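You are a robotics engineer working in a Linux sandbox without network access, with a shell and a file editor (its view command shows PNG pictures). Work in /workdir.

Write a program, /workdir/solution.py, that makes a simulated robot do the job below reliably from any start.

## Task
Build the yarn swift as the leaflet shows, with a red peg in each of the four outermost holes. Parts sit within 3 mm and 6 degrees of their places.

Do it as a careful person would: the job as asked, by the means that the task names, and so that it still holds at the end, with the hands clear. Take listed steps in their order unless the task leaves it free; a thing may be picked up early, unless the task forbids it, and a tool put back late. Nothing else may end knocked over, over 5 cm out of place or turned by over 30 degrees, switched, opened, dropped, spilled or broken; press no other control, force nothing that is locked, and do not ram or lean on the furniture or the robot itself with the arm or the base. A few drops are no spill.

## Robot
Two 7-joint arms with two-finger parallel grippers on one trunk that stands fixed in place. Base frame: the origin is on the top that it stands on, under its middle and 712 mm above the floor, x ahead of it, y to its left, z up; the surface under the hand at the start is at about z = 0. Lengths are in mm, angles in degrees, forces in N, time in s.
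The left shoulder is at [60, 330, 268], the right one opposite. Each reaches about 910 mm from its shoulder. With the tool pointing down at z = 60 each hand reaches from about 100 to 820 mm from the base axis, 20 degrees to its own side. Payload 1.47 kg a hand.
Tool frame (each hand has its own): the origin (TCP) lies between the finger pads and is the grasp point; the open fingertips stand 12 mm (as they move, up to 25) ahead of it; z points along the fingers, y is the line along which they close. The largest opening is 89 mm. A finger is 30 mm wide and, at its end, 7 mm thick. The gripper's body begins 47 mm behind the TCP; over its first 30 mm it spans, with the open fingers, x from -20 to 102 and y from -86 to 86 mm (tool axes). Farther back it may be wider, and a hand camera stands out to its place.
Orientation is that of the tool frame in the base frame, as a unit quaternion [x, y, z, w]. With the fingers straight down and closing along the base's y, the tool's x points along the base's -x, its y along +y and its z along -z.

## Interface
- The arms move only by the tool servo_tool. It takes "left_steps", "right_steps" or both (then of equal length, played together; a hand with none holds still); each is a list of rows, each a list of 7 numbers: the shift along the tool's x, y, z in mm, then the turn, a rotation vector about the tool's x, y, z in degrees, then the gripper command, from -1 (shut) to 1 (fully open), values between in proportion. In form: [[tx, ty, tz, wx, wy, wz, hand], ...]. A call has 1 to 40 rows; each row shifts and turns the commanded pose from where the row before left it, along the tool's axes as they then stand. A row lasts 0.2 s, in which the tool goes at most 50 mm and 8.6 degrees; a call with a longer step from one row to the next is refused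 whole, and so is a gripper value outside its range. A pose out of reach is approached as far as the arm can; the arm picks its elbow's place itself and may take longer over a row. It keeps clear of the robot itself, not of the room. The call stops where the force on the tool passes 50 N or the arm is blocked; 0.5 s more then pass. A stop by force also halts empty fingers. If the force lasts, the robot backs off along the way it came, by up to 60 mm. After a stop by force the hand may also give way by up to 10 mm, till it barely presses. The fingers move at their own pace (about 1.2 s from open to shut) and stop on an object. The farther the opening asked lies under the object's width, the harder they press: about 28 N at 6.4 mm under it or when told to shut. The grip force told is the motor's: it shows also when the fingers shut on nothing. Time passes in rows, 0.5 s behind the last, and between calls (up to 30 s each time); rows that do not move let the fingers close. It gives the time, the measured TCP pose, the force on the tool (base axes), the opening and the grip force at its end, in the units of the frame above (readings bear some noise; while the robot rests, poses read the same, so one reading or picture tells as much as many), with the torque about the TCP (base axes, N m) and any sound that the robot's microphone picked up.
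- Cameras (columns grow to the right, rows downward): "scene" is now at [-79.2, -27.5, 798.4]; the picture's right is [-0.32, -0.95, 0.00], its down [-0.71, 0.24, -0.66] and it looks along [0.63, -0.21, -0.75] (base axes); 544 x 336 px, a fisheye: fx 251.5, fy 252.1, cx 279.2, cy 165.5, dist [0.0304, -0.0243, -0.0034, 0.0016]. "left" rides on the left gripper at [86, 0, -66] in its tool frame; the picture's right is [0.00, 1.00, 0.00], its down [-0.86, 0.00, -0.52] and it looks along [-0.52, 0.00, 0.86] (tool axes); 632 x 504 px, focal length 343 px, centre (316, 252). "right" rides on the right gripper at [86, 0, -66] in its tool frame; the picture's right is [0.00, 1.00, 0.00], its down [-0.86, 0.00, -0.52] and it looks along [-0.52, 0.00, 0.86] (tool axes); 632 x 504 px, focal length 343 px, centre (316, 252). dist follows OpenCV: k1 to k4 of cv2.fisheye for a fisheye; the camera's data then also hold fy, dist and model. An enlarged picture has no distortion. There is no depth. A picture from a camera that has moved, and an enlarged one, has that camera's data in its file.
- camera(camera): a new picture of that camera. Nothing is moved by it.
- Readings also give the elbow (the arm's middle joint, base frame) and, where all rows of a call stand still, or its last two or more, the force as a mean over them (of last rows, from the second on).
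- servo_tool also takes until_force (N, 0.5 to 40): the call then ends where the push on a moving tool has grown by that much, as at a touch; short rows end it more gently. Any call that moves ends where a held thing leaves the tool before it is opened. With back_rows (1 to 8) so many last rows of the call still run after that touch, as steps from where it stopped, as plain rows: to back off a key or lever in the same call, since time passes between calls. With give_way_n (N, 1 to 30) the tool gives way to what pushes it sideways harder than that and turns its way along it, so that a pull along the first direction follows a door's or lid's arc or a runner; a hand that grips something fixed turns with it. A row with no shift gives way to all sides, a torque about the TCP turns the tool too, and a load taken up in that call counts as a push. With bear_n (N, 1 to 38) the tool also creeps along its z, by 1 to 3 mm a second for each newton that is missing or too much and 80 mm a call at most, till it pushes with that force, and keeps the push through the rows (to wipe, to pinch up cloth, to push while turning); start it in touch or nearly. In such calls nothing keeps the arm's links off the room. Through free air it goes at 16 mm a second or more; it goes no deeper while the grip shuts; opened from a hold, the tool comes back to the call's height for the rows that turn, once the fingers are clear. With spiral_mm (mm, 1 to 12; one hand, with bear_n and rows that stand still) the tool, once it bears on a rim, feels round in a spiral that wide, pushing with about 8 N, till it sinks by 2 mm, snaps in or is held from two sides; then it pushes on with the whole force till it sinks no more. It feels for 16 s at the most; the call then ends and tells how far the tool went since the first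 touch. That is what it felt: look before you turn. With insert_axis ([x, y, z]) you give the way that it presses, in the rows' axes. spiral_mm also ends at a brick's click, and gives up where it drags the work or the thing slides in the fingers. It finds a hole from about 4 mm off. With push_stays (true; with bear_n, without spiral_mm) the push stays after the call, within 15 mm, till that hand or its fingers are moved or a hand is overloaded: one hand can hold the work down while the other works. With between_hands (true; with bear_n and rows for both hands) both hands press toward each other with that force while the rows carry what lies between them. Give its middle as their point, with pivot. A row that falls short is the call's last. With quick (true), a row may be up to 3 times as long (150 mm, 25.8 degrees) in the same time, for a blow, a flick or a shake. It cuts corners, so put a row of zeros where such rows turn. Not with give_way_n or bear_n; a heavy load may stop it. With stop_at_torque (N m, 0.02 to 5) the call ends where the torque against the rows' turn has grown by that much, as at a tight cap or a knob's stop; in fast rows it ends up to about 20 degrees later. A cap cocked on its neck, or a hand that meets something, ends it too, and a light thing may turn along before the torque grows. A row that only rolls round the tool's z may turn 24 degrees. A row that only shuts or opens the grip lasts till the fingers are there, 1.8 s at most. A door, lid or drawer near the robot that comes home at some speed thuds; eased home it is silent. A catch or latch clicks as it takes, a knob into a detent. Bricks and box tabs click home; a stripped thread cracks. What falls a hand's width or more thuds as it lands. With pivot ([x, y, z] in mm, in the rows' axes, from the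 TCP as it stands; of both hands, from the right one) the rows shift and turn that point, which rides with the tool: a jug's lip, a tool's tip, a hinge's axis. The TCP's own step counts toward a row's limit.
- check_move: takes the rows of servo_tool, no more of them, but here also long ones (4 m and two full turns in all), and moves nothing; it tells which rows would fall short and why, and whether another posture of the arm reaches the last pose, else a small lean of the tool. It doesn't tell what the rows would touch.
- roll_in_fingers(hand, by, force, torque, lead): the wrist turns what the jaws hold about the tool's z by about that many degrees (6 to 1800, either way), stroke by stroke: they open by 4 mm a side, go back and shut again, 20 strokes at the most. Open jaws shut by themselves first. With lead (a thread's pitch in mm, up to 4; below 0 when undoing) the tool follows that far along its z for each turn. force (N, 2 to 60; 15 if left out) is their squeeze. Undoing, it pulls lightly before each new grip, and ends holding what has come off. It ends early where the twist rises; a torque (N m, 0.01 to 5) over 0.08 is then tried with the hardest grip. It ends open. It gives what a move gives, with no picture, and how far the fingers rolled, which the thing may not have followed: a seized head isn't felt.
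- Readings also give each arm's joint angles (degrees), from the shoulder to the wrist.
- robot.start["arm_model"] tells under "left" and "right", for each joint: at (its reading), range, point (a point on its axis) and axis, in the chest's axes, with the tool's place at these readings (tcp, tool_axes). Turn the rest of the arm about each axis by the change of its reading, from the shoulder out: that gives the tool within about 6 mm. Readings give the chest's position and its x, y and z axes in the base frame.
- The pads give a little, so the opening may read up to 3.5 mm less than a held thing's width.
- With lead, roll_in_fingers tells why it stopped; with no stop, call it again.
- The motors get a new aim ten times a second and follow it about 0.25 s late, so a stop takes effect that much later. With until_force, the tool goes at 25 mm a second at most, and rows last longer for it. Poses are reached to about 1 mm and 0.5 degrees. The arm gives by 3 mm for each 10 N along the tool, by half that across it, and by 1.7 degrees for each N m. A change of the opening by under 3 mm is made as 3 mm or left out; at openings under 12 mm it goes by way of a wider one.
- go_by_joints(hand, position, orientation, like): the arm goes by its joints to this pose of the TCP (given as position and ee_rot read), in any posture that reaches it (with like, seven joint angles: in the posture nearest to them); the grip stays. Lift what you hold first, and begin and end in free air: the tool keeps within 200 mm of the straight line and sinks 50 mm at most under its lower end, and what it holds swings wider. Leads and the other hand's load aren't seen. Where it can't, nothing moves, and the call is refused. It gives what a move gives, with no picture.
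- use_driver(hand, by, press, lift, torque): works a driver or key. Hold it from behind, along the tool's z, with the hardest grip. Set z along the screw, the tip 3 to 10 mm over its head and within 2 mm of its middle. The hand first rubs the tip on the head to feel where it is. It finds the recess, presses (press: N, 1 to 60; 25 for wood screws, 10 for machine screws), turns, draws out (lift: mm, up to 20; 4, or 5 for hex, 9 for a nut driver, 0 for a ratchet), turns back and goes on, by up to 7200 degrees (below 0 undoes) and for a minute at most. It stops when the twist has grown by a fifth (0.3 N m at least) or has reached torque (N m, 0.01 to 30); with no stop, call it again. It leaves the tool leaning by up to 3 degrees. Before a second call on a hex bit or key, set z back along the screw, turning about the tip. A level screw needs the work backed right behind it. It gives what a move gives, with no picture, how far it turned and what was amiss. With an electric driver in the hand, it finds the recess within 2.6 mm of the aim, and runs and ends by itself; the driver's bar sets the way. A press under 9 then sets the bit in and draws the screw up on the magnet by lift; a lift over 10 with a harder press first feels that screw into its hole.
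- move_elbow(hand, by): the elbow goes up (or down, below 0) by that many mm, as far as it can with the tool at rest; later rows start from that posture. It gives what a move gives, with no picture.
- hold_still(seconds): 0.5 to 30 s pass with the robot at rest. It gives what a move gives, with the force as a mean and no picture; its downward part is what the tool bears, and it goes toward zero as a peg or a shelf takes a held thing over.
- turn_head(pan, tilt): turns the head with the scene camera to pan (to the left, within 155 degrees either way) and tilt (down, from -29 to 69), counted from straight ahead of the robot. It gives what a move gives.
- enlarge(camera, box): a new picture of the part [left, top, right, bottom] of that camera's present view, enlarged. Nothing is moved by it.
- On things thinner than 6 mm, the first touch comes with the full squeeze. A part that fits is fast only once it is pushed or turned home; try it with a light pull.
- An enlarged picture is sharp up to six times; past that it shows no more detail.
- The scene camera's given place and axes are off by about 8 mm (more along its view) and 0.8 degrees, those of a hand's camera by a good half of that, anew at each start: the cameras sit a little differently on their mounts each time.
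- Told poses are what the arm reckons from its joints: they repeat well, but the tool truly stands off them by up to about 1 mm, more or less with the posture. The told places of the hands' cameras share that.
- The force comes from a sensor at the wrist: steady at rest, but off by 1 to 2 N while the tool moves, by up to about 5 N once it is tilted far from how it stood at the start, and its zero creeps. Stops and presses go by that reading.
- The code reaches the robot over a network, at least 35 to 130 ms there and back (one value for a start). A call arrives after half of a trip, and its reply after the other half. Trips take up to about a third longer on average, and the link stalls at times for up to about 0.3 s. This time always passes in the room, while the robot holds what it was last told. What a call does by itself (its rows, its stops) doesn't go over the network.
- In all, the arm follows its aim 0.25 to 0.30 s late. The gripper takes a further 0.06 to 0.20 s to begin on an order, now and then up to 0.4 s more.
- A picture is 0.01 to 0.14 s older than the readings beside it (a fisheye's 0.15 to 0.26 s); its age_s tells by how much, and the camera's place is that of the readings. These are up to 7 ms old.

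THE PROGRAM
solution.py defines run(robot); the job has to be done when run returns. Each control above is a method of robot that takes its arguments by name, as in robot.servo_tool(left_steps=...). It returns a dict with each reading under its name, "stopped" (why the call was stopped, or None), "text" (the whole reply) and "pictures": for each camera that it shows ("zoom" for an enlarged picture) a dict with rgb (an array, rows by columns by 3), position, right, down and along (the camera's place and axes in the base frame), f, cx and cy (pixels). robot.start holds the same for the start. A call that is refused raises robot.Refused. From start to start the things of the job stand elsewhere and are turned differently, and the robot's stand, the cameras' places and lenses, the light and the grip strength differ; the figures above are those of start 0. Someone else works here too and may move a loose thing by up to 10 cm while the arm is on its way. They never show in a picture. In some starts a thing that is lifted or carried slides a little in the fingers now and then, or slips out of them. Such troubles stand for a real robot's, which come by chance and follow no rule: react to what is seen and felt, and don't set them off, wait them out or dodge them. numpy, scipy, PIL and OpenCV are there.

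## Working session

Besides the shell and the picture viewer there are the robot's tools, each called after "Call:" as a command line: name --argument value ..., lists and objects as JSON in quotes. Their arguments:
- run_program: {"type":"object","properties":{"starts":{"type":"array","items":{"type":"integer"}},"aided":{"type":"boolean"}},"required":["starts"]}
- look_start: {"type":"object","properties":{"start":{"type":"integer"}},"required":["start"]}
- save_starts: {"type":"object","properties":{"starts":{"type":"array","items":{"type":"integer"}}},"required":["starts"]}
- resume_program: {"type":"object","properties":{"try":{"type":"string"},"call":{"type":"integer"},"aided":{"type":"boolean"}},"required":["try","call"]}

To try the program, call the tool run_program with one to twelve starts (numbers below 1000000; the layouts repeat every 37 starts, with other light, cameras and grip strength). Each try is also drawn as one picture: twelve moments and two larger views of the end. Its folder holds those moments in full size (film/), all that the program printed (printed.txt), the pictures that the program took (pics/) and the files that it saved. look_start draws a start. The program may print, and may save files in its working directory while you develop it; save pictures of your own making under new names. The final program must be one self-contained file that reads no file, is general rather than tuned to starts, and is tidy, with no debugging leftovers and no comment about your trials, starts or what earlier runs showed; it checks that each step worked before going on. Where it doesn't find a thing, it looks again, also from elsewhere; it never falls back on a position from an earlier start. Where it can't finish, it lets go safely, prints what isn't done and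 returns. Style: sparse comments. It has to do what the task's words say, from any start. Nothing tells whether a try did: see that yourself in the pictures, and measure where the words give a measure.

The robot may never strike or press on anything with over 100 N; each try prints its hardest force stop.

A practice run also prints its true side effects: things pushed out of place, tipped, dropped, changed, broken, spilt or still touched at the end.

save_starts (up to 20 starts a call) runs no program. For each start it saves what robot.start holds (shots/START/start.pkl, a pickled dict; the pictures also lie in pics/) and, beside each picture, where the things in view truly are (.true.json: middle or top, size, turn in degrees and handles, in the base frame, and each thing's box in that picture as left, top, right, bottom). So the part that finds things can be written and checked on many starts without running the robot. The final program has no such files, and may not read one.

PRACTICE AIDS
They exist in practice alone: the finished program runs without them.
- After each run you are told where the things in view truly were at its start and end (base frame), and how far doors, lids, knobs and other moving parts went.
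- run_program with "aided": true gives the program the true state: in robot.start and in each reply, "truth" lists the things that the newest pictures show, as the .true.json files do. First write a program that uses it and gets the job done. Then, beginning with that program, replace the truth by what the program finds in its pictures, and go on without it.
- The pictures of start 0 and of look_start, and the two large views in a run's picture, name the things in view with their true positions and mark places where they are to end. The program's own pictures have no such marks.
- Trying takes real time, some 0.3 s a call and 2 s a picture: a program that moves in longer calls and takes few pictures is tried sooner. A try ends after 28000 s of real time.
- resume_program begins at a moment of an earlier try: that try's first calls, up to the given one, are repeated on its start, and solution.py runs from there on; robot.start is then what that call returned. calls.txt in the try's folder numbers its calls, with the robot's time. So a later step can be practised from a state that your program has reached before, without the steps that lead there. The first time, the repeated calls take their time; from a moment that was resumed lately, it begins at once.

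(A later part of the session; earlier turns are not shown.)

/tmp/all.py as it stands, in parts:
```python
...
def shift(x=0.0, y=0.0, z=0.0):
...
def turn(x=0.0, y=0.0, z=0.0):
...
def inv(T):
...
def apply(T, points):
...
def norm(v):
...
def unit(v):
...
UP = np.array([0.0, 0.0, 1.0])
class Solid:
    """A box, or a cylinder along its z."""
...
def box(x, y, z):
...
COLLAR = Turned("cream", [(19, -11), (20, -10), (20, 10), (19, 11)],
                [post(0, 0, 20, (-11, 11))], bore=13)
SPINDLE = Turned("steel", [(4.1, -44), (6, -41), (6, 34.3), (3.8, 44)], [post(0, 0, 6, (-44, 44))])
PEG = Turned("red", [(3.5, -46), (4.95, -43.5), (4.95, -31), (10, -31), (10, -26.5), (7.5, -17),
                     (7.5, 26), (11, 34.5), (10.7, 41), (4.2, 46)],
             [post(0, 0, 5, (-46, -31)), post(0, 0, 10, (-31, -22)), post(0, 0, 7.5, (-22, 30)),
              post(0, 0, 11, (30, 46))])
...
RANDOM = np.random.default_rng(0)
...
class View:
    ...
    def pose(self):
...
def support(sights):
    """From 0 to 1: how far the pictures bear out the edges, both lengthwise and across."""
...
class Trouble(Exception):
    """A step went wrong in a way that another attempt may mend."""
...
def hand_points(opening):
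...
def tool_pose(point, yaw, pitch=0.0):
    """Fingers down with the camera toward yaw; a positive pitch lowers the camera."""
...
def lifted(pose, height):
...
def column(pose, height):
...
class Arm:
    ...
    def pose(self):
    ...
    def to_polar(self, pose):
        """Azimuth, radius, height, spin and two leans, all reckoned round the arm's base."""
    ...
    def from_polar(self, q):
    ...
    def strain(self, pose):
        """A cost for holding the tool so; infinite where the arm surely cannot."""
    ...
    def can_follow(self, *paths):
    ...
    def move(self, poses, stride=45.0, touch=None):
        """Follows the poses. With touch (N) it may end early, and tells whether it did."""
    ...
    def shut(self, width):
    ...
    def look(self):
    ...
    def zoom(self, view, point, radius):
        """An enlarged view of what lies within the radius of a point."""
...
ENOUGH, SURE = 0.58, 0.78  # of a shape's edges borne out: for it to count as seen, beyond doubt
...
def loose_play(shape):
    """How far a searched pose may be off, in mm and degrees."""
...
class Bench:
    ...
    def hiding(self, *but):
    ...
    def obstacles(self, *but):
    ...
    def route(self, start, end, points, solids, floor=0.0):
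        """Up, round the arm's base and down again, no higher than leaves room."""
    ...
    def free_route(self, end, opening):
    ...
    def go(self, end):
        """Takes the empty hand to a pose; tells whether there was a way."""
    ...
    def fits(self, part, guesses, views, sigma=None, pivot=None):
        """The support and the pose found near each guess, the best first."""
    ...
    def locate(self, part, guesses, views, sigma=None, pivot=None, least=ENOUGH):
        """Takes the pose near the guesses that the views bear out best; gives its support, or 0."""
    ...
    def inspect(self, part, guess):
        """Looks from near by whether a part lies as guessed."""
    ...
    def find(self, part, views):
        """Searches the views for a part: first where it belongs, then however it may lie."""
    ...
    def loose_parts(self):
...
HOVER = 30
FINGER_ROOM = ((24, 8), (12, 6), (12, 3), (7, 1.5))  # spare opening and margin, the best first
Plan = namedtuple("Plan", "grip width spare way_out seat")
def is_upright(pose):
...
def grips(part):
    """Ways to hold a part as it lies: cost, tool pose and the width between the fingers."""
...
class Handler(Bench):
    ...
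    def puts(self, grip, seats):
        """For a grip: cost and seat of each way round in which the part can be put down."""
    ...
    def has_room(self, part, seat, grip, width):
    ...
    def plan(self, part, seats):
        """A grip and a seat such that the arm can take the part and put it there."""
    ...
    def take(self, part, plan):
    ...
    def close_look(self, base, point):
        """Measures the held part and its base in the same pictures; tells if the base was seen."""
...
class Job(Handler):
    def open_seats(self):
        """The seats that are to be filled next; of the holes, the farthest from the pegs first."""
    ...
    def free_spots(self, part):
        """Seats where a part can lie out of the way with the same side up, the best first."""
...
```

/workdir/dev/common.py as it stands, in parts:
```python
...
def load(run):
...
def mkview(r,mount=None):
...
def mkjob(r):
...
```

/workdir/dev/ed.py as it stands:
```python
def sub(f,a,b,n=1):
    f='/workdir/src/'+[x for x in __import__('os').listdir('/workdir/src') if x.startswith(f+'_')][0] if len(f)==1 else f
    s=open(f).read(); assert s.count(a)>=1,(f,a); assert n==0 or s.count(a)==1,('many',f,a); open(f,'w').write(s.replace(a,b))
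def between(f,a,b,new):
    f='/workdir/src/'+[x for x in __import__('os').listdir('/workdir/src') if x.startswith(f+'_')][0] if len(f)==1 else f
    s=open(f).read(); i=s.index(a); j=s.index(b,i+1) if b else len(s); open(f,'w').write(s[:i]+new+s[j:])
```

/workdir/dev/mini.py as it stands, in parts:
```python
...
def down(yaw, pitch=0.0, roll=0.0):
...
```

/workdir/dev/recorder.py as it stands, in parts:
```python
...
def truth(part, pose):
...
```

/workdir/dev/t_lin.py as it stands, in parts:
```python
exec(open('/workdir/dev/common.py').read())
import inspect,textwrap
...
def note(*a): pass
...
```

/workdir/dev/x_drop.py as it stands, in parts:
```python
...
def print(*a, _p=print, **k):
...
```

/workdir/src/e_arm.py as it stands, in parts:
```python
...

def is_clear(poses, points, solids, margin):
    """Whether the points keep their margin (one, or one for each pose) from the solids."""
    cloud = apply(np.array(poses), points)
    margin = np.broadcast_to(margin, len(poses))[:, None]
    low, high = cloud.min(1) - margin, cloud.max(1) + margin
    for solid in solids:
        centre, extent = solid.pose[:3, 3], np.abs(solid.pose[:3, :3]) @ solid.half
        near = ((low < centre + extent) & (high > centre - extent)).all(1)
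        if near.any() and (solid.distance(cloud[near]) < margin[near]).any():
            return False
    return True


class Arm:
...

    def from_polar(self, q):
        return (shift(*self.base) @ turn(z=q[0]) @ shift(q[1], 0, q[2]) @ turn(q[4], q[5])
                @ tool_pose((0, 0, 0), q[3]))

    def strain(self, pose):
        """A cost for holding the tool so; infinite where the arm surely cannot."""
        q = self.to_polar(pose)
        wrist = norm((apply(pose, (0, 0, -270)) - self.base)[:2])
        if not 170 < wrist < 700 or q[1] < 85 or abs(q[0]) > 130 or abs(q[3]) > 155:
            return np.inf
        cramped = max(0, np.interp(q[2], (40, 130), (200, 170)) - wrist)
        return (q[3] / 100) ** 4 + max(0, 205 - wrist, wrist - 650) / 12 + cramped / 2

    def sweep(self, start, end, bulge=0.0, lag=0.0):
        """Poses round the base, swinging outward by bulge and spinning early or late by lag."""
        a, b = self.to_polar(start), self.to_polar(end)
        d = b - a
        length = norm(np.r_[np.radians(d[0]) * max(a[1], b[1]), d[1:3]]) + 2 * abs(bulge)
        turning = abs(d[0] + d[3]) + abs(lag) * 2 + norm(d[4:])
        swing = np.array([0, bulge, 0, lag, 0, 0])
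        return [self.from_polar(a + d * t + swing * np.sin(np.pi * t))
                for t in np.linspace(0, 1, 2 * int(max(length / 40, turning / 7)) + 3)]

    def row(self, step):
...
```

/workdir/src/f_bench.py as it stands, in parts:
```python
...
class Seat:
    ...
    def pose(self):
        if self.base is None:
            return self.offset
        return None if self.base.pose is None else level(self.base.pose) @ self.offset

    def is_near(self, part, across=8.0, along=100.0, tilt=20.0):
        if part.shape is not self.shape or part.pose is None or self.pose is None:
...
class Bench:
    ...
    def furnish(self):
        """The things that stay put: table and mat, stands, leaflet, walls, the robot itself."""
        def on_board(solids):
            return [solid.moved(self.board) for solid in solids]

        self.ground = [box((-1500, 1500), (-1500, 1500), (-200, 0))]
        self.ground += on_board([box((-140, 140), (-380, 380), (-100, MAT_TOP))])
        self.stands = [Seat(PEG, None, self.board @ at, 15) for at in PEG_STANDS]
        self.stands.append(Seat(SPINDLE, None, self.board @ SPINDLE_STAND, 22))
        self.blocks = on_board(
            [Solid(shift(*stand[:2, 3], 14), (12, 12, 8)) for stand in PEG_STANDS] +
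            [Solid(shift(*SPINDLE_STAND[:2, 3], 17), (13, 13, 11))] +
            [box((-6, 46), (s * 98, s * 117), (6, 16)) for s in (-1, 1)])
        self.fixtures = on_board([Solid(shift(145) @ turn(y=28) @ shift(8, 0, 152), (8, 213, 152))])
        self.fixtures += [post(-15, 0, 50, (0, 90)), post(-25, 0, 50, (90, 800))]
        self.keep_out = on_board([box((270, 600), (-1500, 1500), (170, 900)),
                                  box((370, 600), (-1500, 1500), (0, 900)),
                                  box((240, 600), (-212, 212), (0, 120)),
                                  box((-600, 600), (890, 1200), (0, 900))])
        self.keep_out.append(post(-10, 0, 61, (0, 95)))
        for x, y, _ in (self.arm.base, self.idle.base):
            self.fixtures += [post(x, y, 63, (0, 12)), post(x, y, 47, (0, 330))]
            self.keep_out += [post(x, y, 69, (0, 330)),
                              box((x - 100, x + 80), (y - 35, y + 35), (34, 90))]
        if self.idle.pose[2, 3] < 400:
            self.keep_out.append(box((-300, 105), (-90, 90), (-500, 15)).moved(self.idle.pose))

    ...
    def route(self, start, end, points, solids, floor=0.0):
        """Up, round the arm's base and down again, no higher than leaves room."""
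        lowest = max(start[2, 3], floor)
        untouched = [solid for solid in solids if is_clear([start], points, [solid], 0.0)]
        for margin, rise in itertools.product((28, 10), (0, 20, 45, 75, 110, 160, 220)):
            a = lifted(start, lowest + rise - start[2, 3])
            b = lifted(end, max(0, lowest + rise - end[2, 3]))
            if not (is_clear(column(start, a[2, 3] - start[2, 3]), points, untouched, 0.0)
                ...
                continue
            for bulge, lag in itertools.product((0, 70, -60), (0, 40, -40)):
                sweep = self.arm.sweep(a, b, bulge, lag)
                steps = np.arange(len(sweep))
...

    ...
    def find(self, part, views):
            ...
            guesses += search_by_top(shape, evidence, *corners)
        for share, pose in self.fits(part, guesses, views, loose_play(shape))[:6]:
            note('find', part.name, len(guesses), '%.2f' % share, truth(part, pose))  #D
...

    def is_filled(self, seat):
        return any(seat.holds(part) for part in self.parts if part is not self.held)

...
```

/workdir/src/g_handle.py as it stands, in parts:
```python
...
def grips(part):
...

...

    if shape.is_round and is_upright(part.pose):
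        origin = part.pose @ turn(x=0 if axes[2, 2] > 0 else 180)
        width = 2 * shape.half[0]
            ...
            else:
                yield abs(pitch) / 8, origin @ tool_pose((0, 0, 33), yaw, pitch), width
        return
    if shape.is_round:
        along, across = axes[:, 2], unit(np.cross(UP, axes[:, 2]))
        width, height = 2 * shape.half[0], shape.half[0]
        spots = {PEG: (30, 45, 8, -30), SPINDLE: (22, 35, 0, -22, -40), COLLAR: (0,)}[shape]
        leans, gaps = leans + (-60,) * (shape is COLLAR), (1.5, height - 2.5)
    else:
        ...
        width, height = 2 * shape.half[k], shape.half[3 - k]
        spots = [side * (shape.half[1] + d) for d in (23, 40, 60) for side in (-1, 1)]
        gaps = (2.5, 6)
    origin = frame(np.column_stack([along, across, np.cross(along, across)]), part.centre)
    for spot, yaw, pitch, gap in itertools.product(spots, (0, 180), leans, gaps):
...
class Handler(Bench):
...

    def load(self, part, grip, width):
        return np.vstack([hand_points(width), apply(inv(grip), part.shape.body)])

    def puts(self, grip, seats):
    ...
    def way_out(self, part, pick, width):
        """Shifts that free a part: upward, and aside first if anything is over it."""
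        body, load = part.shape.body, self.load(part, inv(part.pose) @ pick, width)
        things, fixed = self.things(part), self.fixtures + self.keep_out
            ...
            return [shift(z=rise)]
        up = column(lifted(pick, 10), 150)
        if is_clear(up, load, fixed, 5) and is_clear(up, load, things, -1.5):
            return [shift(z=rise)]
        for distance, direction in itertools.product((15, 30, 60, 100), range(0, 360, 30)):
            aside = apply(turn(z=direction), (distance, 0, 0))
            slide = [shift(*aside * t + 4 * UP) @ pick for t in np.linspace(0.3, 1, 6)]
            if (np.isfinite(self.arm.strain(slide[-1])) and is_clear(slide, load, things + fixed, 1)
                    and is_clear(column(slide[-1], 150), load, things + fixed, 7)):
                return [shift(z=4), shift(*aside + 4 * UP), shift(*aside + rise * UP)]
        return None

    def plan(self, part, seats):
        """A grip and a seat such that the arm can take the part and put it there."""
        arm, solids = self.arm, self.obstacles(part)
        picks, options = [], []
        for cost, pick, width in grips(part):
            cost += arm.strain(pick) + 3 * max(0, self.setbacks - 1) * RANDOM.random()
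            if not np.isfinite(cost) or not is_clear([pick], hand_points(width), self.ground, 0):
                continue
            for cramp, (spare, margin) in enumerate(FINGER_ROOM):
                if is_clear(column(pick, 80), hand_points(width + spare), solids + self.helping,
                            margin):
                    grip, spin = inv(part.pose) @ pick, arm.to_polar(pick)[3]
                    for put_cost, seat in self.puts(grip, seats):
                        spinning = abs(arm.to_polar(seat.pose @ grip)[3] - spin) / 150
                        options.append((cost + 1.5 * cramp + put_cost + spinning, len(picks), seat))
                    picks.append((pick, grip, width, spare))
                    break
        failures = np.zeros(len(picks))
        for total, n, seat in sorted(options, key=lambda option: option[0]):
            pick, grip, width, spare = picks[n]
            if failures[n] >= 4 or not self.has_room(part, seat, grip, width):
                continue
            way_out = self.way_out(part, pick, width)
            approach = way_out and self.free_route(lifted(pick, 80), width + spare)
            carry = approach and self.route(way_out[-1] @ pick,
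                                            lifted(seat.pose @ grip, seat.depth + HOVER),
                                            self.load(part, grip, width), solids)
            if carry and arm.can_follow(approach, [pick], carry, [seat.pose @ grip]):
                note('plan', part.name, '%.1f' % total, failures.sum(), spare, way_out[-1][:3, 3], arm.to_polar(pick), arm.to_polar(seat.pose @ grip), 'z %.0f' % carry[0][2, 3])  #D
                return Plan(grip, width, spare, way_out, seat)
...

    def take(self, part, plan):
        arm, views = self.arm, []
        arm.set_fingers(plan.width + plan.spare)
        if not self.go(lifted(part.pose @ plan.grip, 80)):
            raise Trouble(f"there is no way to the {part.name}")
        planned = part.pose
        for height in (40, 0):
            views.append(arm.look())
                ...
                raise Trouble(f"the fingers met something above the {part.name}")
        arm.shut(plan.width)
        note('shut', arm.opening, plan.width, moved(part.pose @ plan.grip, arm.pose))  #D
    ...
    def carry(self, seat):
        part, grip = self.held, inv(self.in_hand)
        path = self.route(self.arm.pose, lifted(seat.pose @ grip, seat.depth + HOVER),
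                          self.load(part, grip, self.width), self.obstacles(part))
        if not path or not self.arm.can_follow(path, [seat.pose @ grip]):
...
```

View /workdir/pics/a.png

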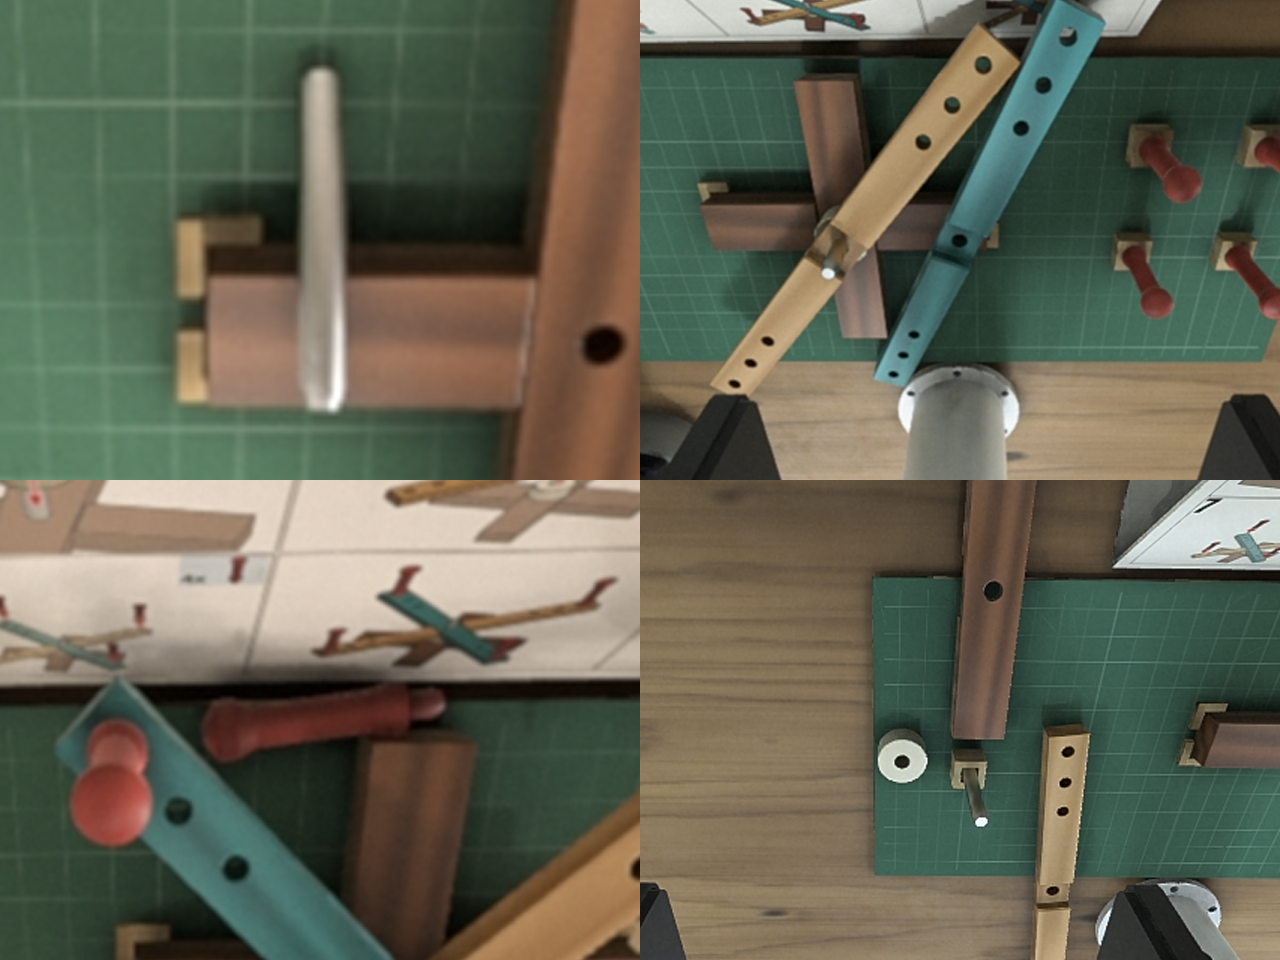

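```bash
cd /workdir && cat >> dev/common.py <<'EOF'
import collections
def why(j,f):
    """run f and tally which solid blocked which caller"""
    global is_clear
    old=is_clear; C=collections.Counter()
    def spy(poses,points,solids,margin):
        ok=old(poses,points,solids,margin)
        if not ok:
            fr=sys._getframe(1); s=next(s for s in solids if not old(poses,points,[s],margin))
            C[(fr.f_code.co_name,fr.f_lineno,str(s.pose[:3,3].round()),str(s.half.round()))]+=1
        return ok
    is_clear=spy; t=time.time(); r=f(); is_clear=old
    for k,n in C.most_common(9): print('   ',n,*k)
    print('    %.1fs'%(time.time()-t)); return r
EOF
python - <<'EOF'
exec(open('/workdir/dev/common.py').read())
for run,i,k in (('021_start10',-1,1),('021_start10',-1,3),('021_start26',15,1)):
    R=load(run); j=mkjob(R[i]); p=j.parts[k]; print(run,p.name,p.centre)
    why(j,lambda:j.plan(p,j.open_seats() if k==1 else j.free_spots(p)))
R=load('021_start22'); j=mkjob(R[-1]); p=j.parts[5]; p.pose=None; j.find(p,[mkview(r) for r in R[-4:]]); why(j,lambda:j.plan(p,j.free_spots(p)))
R=load('021_start2'); j=mkjob(R[-1]); p=j.loose_parts()[0]; print(p.pose); why(j,lambda:j.plan(p,j.free_spots(p)))
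EOF
```

```text
Still running in the background as job /tmp/bash_jobs.1000/dcd5471c2c28 (pid 4810).
```

```bash
cd /workdir && cat /tmp/bash_jobs.1000/dcd5471c2c28/stdout | head; cat /tmp/bash_jobs.1000/dcd5471c2c28/stderr | tail -5; ps aux --sort=-%cpu | head -4 | cut -c1-150; pkill -INT -f "python -$"; sleep 2; cat /tmp/bash_jobs.1000/dcd5471c2c28/stdout | cut -c1-150 | head -60; tail -20 /tmp/bash_jobs.1000/dcd5471c2c28/stderr | cut -c1-150
```

```text
USER       PID %CPU %MEM    VSZ   RSS TTY      STAT START   TIME COMMAND
root         1  0.3  0.3  65424 13368 ?        S<Ll 05:21   0:37 /process_api --firecracker-init --addr 0.0.0.0:2024 --max-ws-buffer-size 32768 --bloc
```

```bash
cd /workdir && kill -- -$(cat /tmp/bash_jobs.1000/dcd5471c2c28/pid) 2>/dev/null; sleep 1; ps aux --sort=-%cpu | head -2 | cut -c1-110; python - <<'EOF'
s=open('/workdir/dev/common.py').read()
s=s[:s.index('import collections\ndef why')]+'''import collections
def why(j,f):
    """run f and tally which solid blocked which caller"""
    global is_clear
    old=is_clear; C=collections.Counter(); od=Solid.distance; last=[0]
    def dist(s,p): last[0]=s; return od(s,p)
    def spy(*a):
        ok=old(*a)
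        if not ok:
            fr=sys._getframe(1); s=last[0]
            C[(fr.f_code.co_name,fr.f_lineno,str(s.pose[:3,3].round()),str(s.half.round()))]+=1
        return ok
    is_clear=spy; Solid.distance=dist; t=time.time(); r=f(); is_clear=old; Solid.distance=od
    for k,n in C.most_common(6): print('   ',n,*k)
    print('    %.1fs'%(time.time()-t),flush=True); return r
'''
open('/workdir/dev/common.py','w').write(s)
EOF
cat > /tmp/w.py <<'EOF'
exec(open('/workdir/dev/common.py').read())
import faulthandler; faulthandler.dump_traceback_later(100,exit=True)
for run,i,k in (('021_start10',-1,1),('021_start10',-1,3),('021_start26',15,1)):
    R=load(run); j=mkjob(R[i]); p=j.parts[k]
    if p.pose is None: p.pose=next(r['parts'][k][1] for r in R[::-1] if r['parts'][k][1] is not None)
    print(run,p.name,p.centre,flush=True)
    why(j,lambda:j.plan(p,j.open_seats() if k==1 else j.free_spots(p)))
R=load('021_start22'); j=mkjob(R[-1]); p=j.parts[5]; p.pose=None; j.find(p,[mkview(r) for r in R[-4:]]); why(j,lambda:j.plan(p,j.free_spots(p)))
R=load('021_start2'); j=mkjob(R[-1]); p=j.loose_parts()[0]; print(p.pose); why(j,lambda:j.plan(p,j.free_spots(p)))
EOF
timeout 120 python /tmp/w.py 2>&1 | cut -c1-160
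```

```text
USER       PID %CPU %MEM    VSZ   RSS TTY      STAT START   TIME COMMAND
021_start10 cross foot [400.97 545.82  16.88]
no plan cross foot 49 40 84.0
    2604 route 1024 [700. 248. 535.] [ 165. 1500.  365.]
    177 plan 1299 [700. 248. 535.] [ 165. 1500.  365.]
    83 plan 1299 [255. 549.  50.] [ 6.  6. 44.]
    48 plan 1299 [488. 249. 130.] [  8. 213. 152.]
    8 way_out 1286 [700. 248. 535.] [ 165. 1500.  365.]
    2 plan 1299 [255. 549.  17.] [13. 13. 11.]
    43.5s
021_start10 collar [267.52 605.18  17.18]
no plan collar 50 16534 84.0
    2646 route 1024 [700. 248. 535.] [ 165. 1500.  365.]
    123 plan 1299 [255. 549.  17.] [13. 13. 11.]
    117 plan 1299 [255. 549.  50.] [ 6.  6. 44.]
    24 plan 1299 [336. 546.  20.] [45. 20. 12.]
    1 has_room 1268 [265. 249. -47.] [140. 380.  53.]
    38.3s
021_start26 cross foot [300.53 136.06  16.99]
plan cross foot 6.8 0.0 24 [ 0.  0. 30.] [ 66.93 512.12  34.81 -71.37  22.33  24.4 ] [ 23.41 201.35  36.22 -23.35  11.89  27.54] z 175
    250 plan 1299 [243. 367. 573.] [202.  90. 258.]
    48 plan 1299 [ 700. -250.  535.] [ 165. 1500.  365.]
    37 plan 1299 [ 60. 330. 165.] [ 47.  47. 165.]
    33 plan 1299 [ 60. 330. 165.] [ 69.  69. 165.]
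    18 route 1024 [254.  51.  50.] [ 6.  6. 44.]
    16 route 1024 [255.  50.  17.] [13. 13. 11.]
    1.1s
MISS teal arm [99, 100, 101, 102] 1 0.08 [-0.27 -0.   -1.16 -0.43  0.48 -0.65] 
find teal arm 8 0.92 
no plan teal arm 28 896 84.0
    280 way_out 1285 [ 219. -249.   18.] [45. 20. 12.]
    244 way_out 1285 [ 285. -315.   18.] [45. 20. 12.]
    220 way_out 1285 [ 354. -319.   60.] [82. 16.  9.]
    84 <genexpr> 1276 [ 354. -319.   60.] [82. 16.  9.]
    74 plan 1299 [ 354. -319.   60.] [82. 16.  9.]
    27 way_out 1285 [ 345. -480.   57.] [ 8.  8. 26.]
    5.1s
[[   0.11   -0.99   -0.1   402.64]
 [   0.04   -0.1     0.99 -313.36]
 [  -0.99   -0.11    0.03   17.4 ]
 [   0.      0.      0.      1.  ]]
no plan peg 0 0 0.0
    193 plan 1299 [ 355. -281.   60.] [82. 16.  9.]
    106 plan 1299 [ 350. -351.   18.] [45. 20. 12.]
    10 plan 1299 [ 489. -350.  130.] [  8. 213. 152.]
    5 plan 1299 [ 402. -234.  104.] [ 8.  8. 26.]
    4 plan 1299 [ 354. -421.   60.] [82. 16.  9.]
    2 plan 1299 [ 402. -234.  138.] [11. 11.  8.]
    1.3s
```

```bash
cd /workdir && python - <<'EOF'
exec(open('/workdir/dev/ed.py').read())
# ---- arm
sub('e','''def is_clear(poses, points, solids, margin):
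    """Whether the points keep their margin (one, or one for each pose) from the solids."""
''','''def backed(pick, distance):
    """The tool drawn back from a grip, as straight up as the open fingers allow."""
    closing = pick[:3, 1]
    return shift(*unit(UP - closing * closing[2]) * distance) @ pick


def is_clear(poses, points, solids, margin):
    """Whether the points keep their margin (one, or one for each pose) from the solids."""
    if len(poses) * len(points) > 5000 and not is_clear(poses, points[::11], solids, margin):
        return False
''')
between('e','    def from_polar(','    def strain(','''    def from_polar(self, q):
        azimuth, radius, height, spin, *lean = np.moveaxis(np.array(q, float), -1, 0)

        def turns(*vector):
            return Rotation.from_rotvec(np.stack(np.broadcast_arrays(*vector), -1), degrees=True)

        poses = np.zeros(radius.shape + (4, 4)) + shift(*self.base)
        poses[..., :3, :3] = (turns(0, 0, azimuth) * turns(*lean, 0) * turns(0, 0, spin)
                              * turns(180, 0, 0)).as_matrix()
        poses[..., :3, 3] += turns(0, 0, azimuth).apply(np.stack([radius, 0 * radius, height], -1))
        return poses

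''')
sub('e','''        return [self.from_polar(a + d * t + swing * np.sin(np.pi * t))
                for t in np.linspace(0, 1, 2 * int(max(length / 40, turning / 7)) + 3)]
''','''        t = np.linspace(0, 1, 2 * int(max(length / 40, turning / 7)) + 3)[:, None]
        return list(self.from_polar(a + d * t + swing * np.sin(np.pi * t)))
''')
# ---- bench
sub('f','itertools.product((28, 10),','itertools.product((15, 7),')
between('f','            for bulge, lag in','        return None\n\n    def free_route','''            for lag, bulge in itertools.product((0, 35, -35), (0, 40, -40, 90, -90, -170)):
                sweep = self.arm.sweep(a, b, bulge, lag)
                steps = np.arange(len(sweep))
                margins = np.minimum(margin, 2 + 5 * np.minimum(steps, steps[::-1]))
                if is_clear(sweep, points, solids + self.ground, margins) and (
                        bulge == lag == 0 or np.isfinite(max(map(self.arm.strain, sweep[1:-1])))):
                    return sweep[::2] + [end]
''')
sub('f','box((x - 100, x + 80),','box((x - 150, x + 80),')
between('f','        for share, pose in self.fits(part, guesses, views, loose_play(shape))[:6]:','    def is_filled','''        bearers = self.hiding() + self.ground
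        found = [(share, pose) for share, pose in self.fits(part, guesses, views, loose_play(shape))
                 if share > 0.35 and not is_clear([pose], shape.body, bearers, 8)
                 and is_clear([pose], np.zeros((1, 3)), self.keep_out, -10)]
        for _ in range(min(3, len(found))):
            share, pose = max(((share - self.doubt(shape, pose), pose) for share, pose in found),
                              key=lambda result: result[0])
            note('find', part.name, len(guesses), '%.2f' % share, truth(part, pose))  #D
            if share > SURE and shape is not SPINDLE:
                part.pose = pose
            if part.pose is not None or share < 0.2 or self.inspect(part, pose):
                return
            self.false_finds.append((shape, pose))

    def doubt(self, shape, pose):
        return 0.3 * any(other is shape and norm(place[:3, 3] - pose[:3, 3]) < 8
                         for other, place in self.false_finds)

    def forget(self, part):
        self.false_finds.append((part.shape, part.pose))
        part.pose = None

''')
# ---- handling
between('g','    if shape.is_round and is_upright(part.pose):\n        origin','        origin = part.pose @ turn(x=0 if','''    if shape.is_round and abs(axes[2, 2]) > 0.5:
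''')
sub('g','''tool_pose((0, 0, 33), yaw, pitch), width
        return
''','''tool_pose((0, 0, 33), yaw, pitch), width
        if abs(axes[2, 2]) > 0.9:
            return
''')
sub('g','''        spots = {PEG: (30, 45, 8, -30), SPINDLE: (22, 35, 0, -22, -40), COLLAR: (0,)}[shape]
''','''        spots = (0,) if shape is COLLAR else (26, *range(-40, 47, 6))
''')
sub('g','''for d in (23, 40, 60) for side in (-1, 1)]
        gaps = (2.5, 6)
''','''for d in range(23, int(0.7 * shape.half[0]), 15)
                 for side in (-1, 1)]
        gaps = (2.5, 6, height)
''')
sub('g','''        return np.vstack([hand_points(width), apply(inv(grip), part.shape.body)])
''','''        """The hand and the part in it, also where it would be after sliding down."""
        body = apply(inv(grip), part.shape.body)
        return np.vstack([hand_points(width), body, body[::3] + sag * Z])
''')
sub('g','def load(self, part, grip, width):','def load(self, part, grip, width, sag=15):')
between('g','        up = column(lifted(pick, 10), 150)','    def take(','''        up = column(lifted(pick, 10), 150)
        if is_clear(up, load, fixed, 5) and is_clear(up, load, things, -1.5):
            return [shift(z=rise)]
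        for margin, distance, slope, direction in itertools.product(
                (1, -2), (15, 30, 60, 100), (0, 0.6), range(0, 360, 30)):
            aside = apply(turn(z=direction), (1, 0, slope)) * distance
            slide = [shift(*aside * t + 4 * UP) @ pick for t in np.linspace(0.3, 1, 6)]
            if (is_clear(slide, load, things + fixed, margin)
                    and is_clear(column(lifted(slide[-1], 10), 150), load, things + fixed, 5)
                    and np.isfinite(self.arm.strain(slide[-1]))):
                return [shift(z=4), shift(*aside + 4 * UP), shift(*aside + rise * UP)]
        return None

    def picks(self, part):
        """Cost, tool pose, width and spare opening of each grip that has room."""
        solids = self.obstacles(part) + self.helping
        for cost, pick, width in grips(part):
            cost += self.arm.strain(pick) + 3 * max(0, self.setbacks - 1) * RANDOM.random()
            if np.isfinite(cost) and is_clear([pick], hand_points(width), self.ground, 0):
                way_in = [backed(pick, distance) for distance in range(0, 81, 16)]
                for cramp, (spare, margin) in enumerate(FINGER_ROOM):
                    if is_clear(way_in, hand_points(width + spare), solids, margin):
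                        yield cost + 1.5 * cramp, pick, width, spare
                        break

    def plan(self, part, seats):
        """A grip and a seat such that the arm can take the part and put it there."""
        arm, picks, options = self.arm, list(self.picks(part)), []
        for n, (cost, pick, _, _) in enumerate(picks):
            grip, spin = inv(part.pose) @ pick, arm.to_polar(pick)[3]
            for put_cost, seat in self.puts(grip, seats):
                spinning = abs(arm.to_polar(seat.pose @ grip)[3] - spin) / 150
                options.append((cost + put_cost + spinning, n, seat))
        failures = np.zeros(len(picks))
        for total, n, seat in sorted(options, key=lambda option: option[0]):
            _, pick, width, spare = picks[n]
            grip = inv(part.pose) @ pick
            if failures[n] >= 4 or not self.has_room(part, seat, grip, width):
                continue
            way_out = self.way_out(part, pick, width)
            approach = way_out and self.free_route(backed(pick, 80), width + spare)
            carry = approach and self.route(way_out[-1] @ pick,
                                            lifted(seat.pose @ grip, seat.depth + HOVER),
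                                            self.load(part, grip, width), self.obstacles(part))
            if carry and arm.can_follow(approach, [pick], carry, [seat.pose @ grip]):
                note('plan', part.name, '%.1f' % total, failures.sum(), spare, way_out[-1][:3, 3], arm.to_polar(pick), arm.to_polar(seat.pose @ grip), 'z %.0f' % carry[0][2, 3])  #D
                return Plan(grip, width, spare, way_out, seat)
            failures[n] += 1 if approach and arm.can_follow(approach, [pick]) else 4
            if np.count_nonzero(failures) > 30:
                break
        note('no plan', part.name, len(picks), len(options), failures.sum())  #D
        return None

''')
sub('g','self.load(part, inv(part.pose) @ pick, width)','self.load(part, inv(part.pose) @ pick, width, 0)')
sub('g','self.go(lifted(part.pose @ plan.grip, 80))','self.go(backed(part.pose @ plan.grip, 80))')
between('g','        planned = part.pose\n','        arm.shut(plan.width)','''        doubtful = not part.shape.is_round or part.shape is SPINDLE and not is_upright(part.pose)
        for distance in (40, 0):
            views.append(arm.look())
            views.append(arm.zoom(views[-1], part.centre, 55))
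            if not (self.locate(part, [part.pose], views)
                    and support([(views[-2], part.shape, part.pose, self.hiding(part))]) > 0.5
                    or self.helping):
                self.forget(part)
                raise Trouble(f"the {part.name} isn't where it was seen")
            pick, top = part.pose @ plan.grip, part.pose[:, 2]
            if doubtful and not distance and not self.helping:
                self.locate(part, [part.pose, part.pose @ turn(x=180)], views[1::2])
                if top @ part.pose[:, 2] < 0:
                    raise Trouble(f"the {part.name} lies the other way up")
            arm.move([backed(pick, distance + 38), backed(pick, distance)], stride=5, touch=6)
            if arm.pose[2, 3] > pick[2, 3] + distance + 3:
                raise Trouble(f"the fingers met something above the {part.name}")
''')
# ---- job
sub('h','''        part, grip = self.held, inv(self.in_hand)
        part.pose = self.arm.pose @ self.in_hand
''','''        self.close_look(None, apply(self.arm.pose, self.in_hand[:3, 3]))
        part, grip = self.held, inv(self.in_hand)
''')
EOF
timeout 200 python /tmp/w.py 2>&1 | cut -c1-160 | grep -v "^    [0-9]* [a-z<]"
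```

```text
021_start10 cross foot [400.97 545.82  16.88]
plan cross foot 2.5 0.0 24 [ 0.  0. 30.] [ 35.85 368.49  33.19 -35.96   1.7    1.95] [-24.02 199.3   31.9   23.92  -0.    -0.  ] z 173
    1.0s
021_start10 collar [267.52 605.18  17.18]
plan collar 0.0 0.0 24 [ 0.  0. 30.] [ 53.   344.41  34.07  20.4   -0.47  -0.84] [ 58.47 392.97  27.89  16.46   0.     0.  ] z 64
    4.7s
021_start26 cross foot [300.53 136.06  16.99]
plan cross foot 9.8 0.0 12 [ 0.  0. 30.] [ 66.93 512.12  34.81 -71.37  22.33  24.4 ] [ 23.41 201.35  36.22 -23.35  11.89  27.54] z 175
    0.9s
MISS teal arm [99, 100, 101, 102] 1 0.08 [-0.43  0.02 -1.22 -0.4   0.46 -0.66] 
find teal arm 8 0.93 
plan teal arm 8.8 24.0 7 [-86.6  50.  110. ] [ -5.35 252.94  67.41 -18.23   5.55   5.56] [-51.49 428.48  30.1   51.48 -11.74   9.34] z 177
    3.6s
[[   0.11   -0.99   -0.1   402.64]
 [   0.04   -0.1     0.99 -313.36]
 [  -0.99   -0.11    0.03   17.4 ]
 [   0.      0.      0.      1.  ]]
no plan peg 0 0 0.0
    1.6s
```

```bash
cd /workdir && ls . src dev runs 2>/dev/null | head -100 && wc -l src/*.py
```

```text
.:
build.py
dev
ev.sh
lg.sh
mont.py
pics
runs
shots
solution.py
src
src_bak1
start0
tab.py

dev:
cal1.py
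col.py
common.py
dim.py
dim2.py
ed.py
mini.py
o1.py
recorder.py
show.py
t_cal.py
t_lin.py
t_search.py
tr.py
v.py
x_drop.py
x_hand.py
x_over.py
x_rub.py

runs:
002_start1
004_start0
005_start0
006_start12
007_start0
008_start1
008_start10
008_start12
008_start14
008_start16
008_start19
008_start2
008_start22
008_start26
008_start3
008_start30
008_start5
009_start1
016_start0
016_start12
016_start13
016_start6
020_start0
020_start12
020_start13
020_start6
021_start1
021_start10
021_start14
021_start2
021_start22
021_start26

src:
a_geometry.py
b_shapes.py
c_vision.py
d_search.py
e_arm.py
f_bench.py
g_handle.py
h_job.py
z_run.py
  126 src/a_geometry.py
  165 src/b_shapes.py
  174 src/c_vision.py
  173 src/d_search.py
  184 src/e_arm.py
  394 src/f_bench.py
  394 src/g_handle.py
  146 src/h_job.py
   14 src/z_run.py
 1770 total
```

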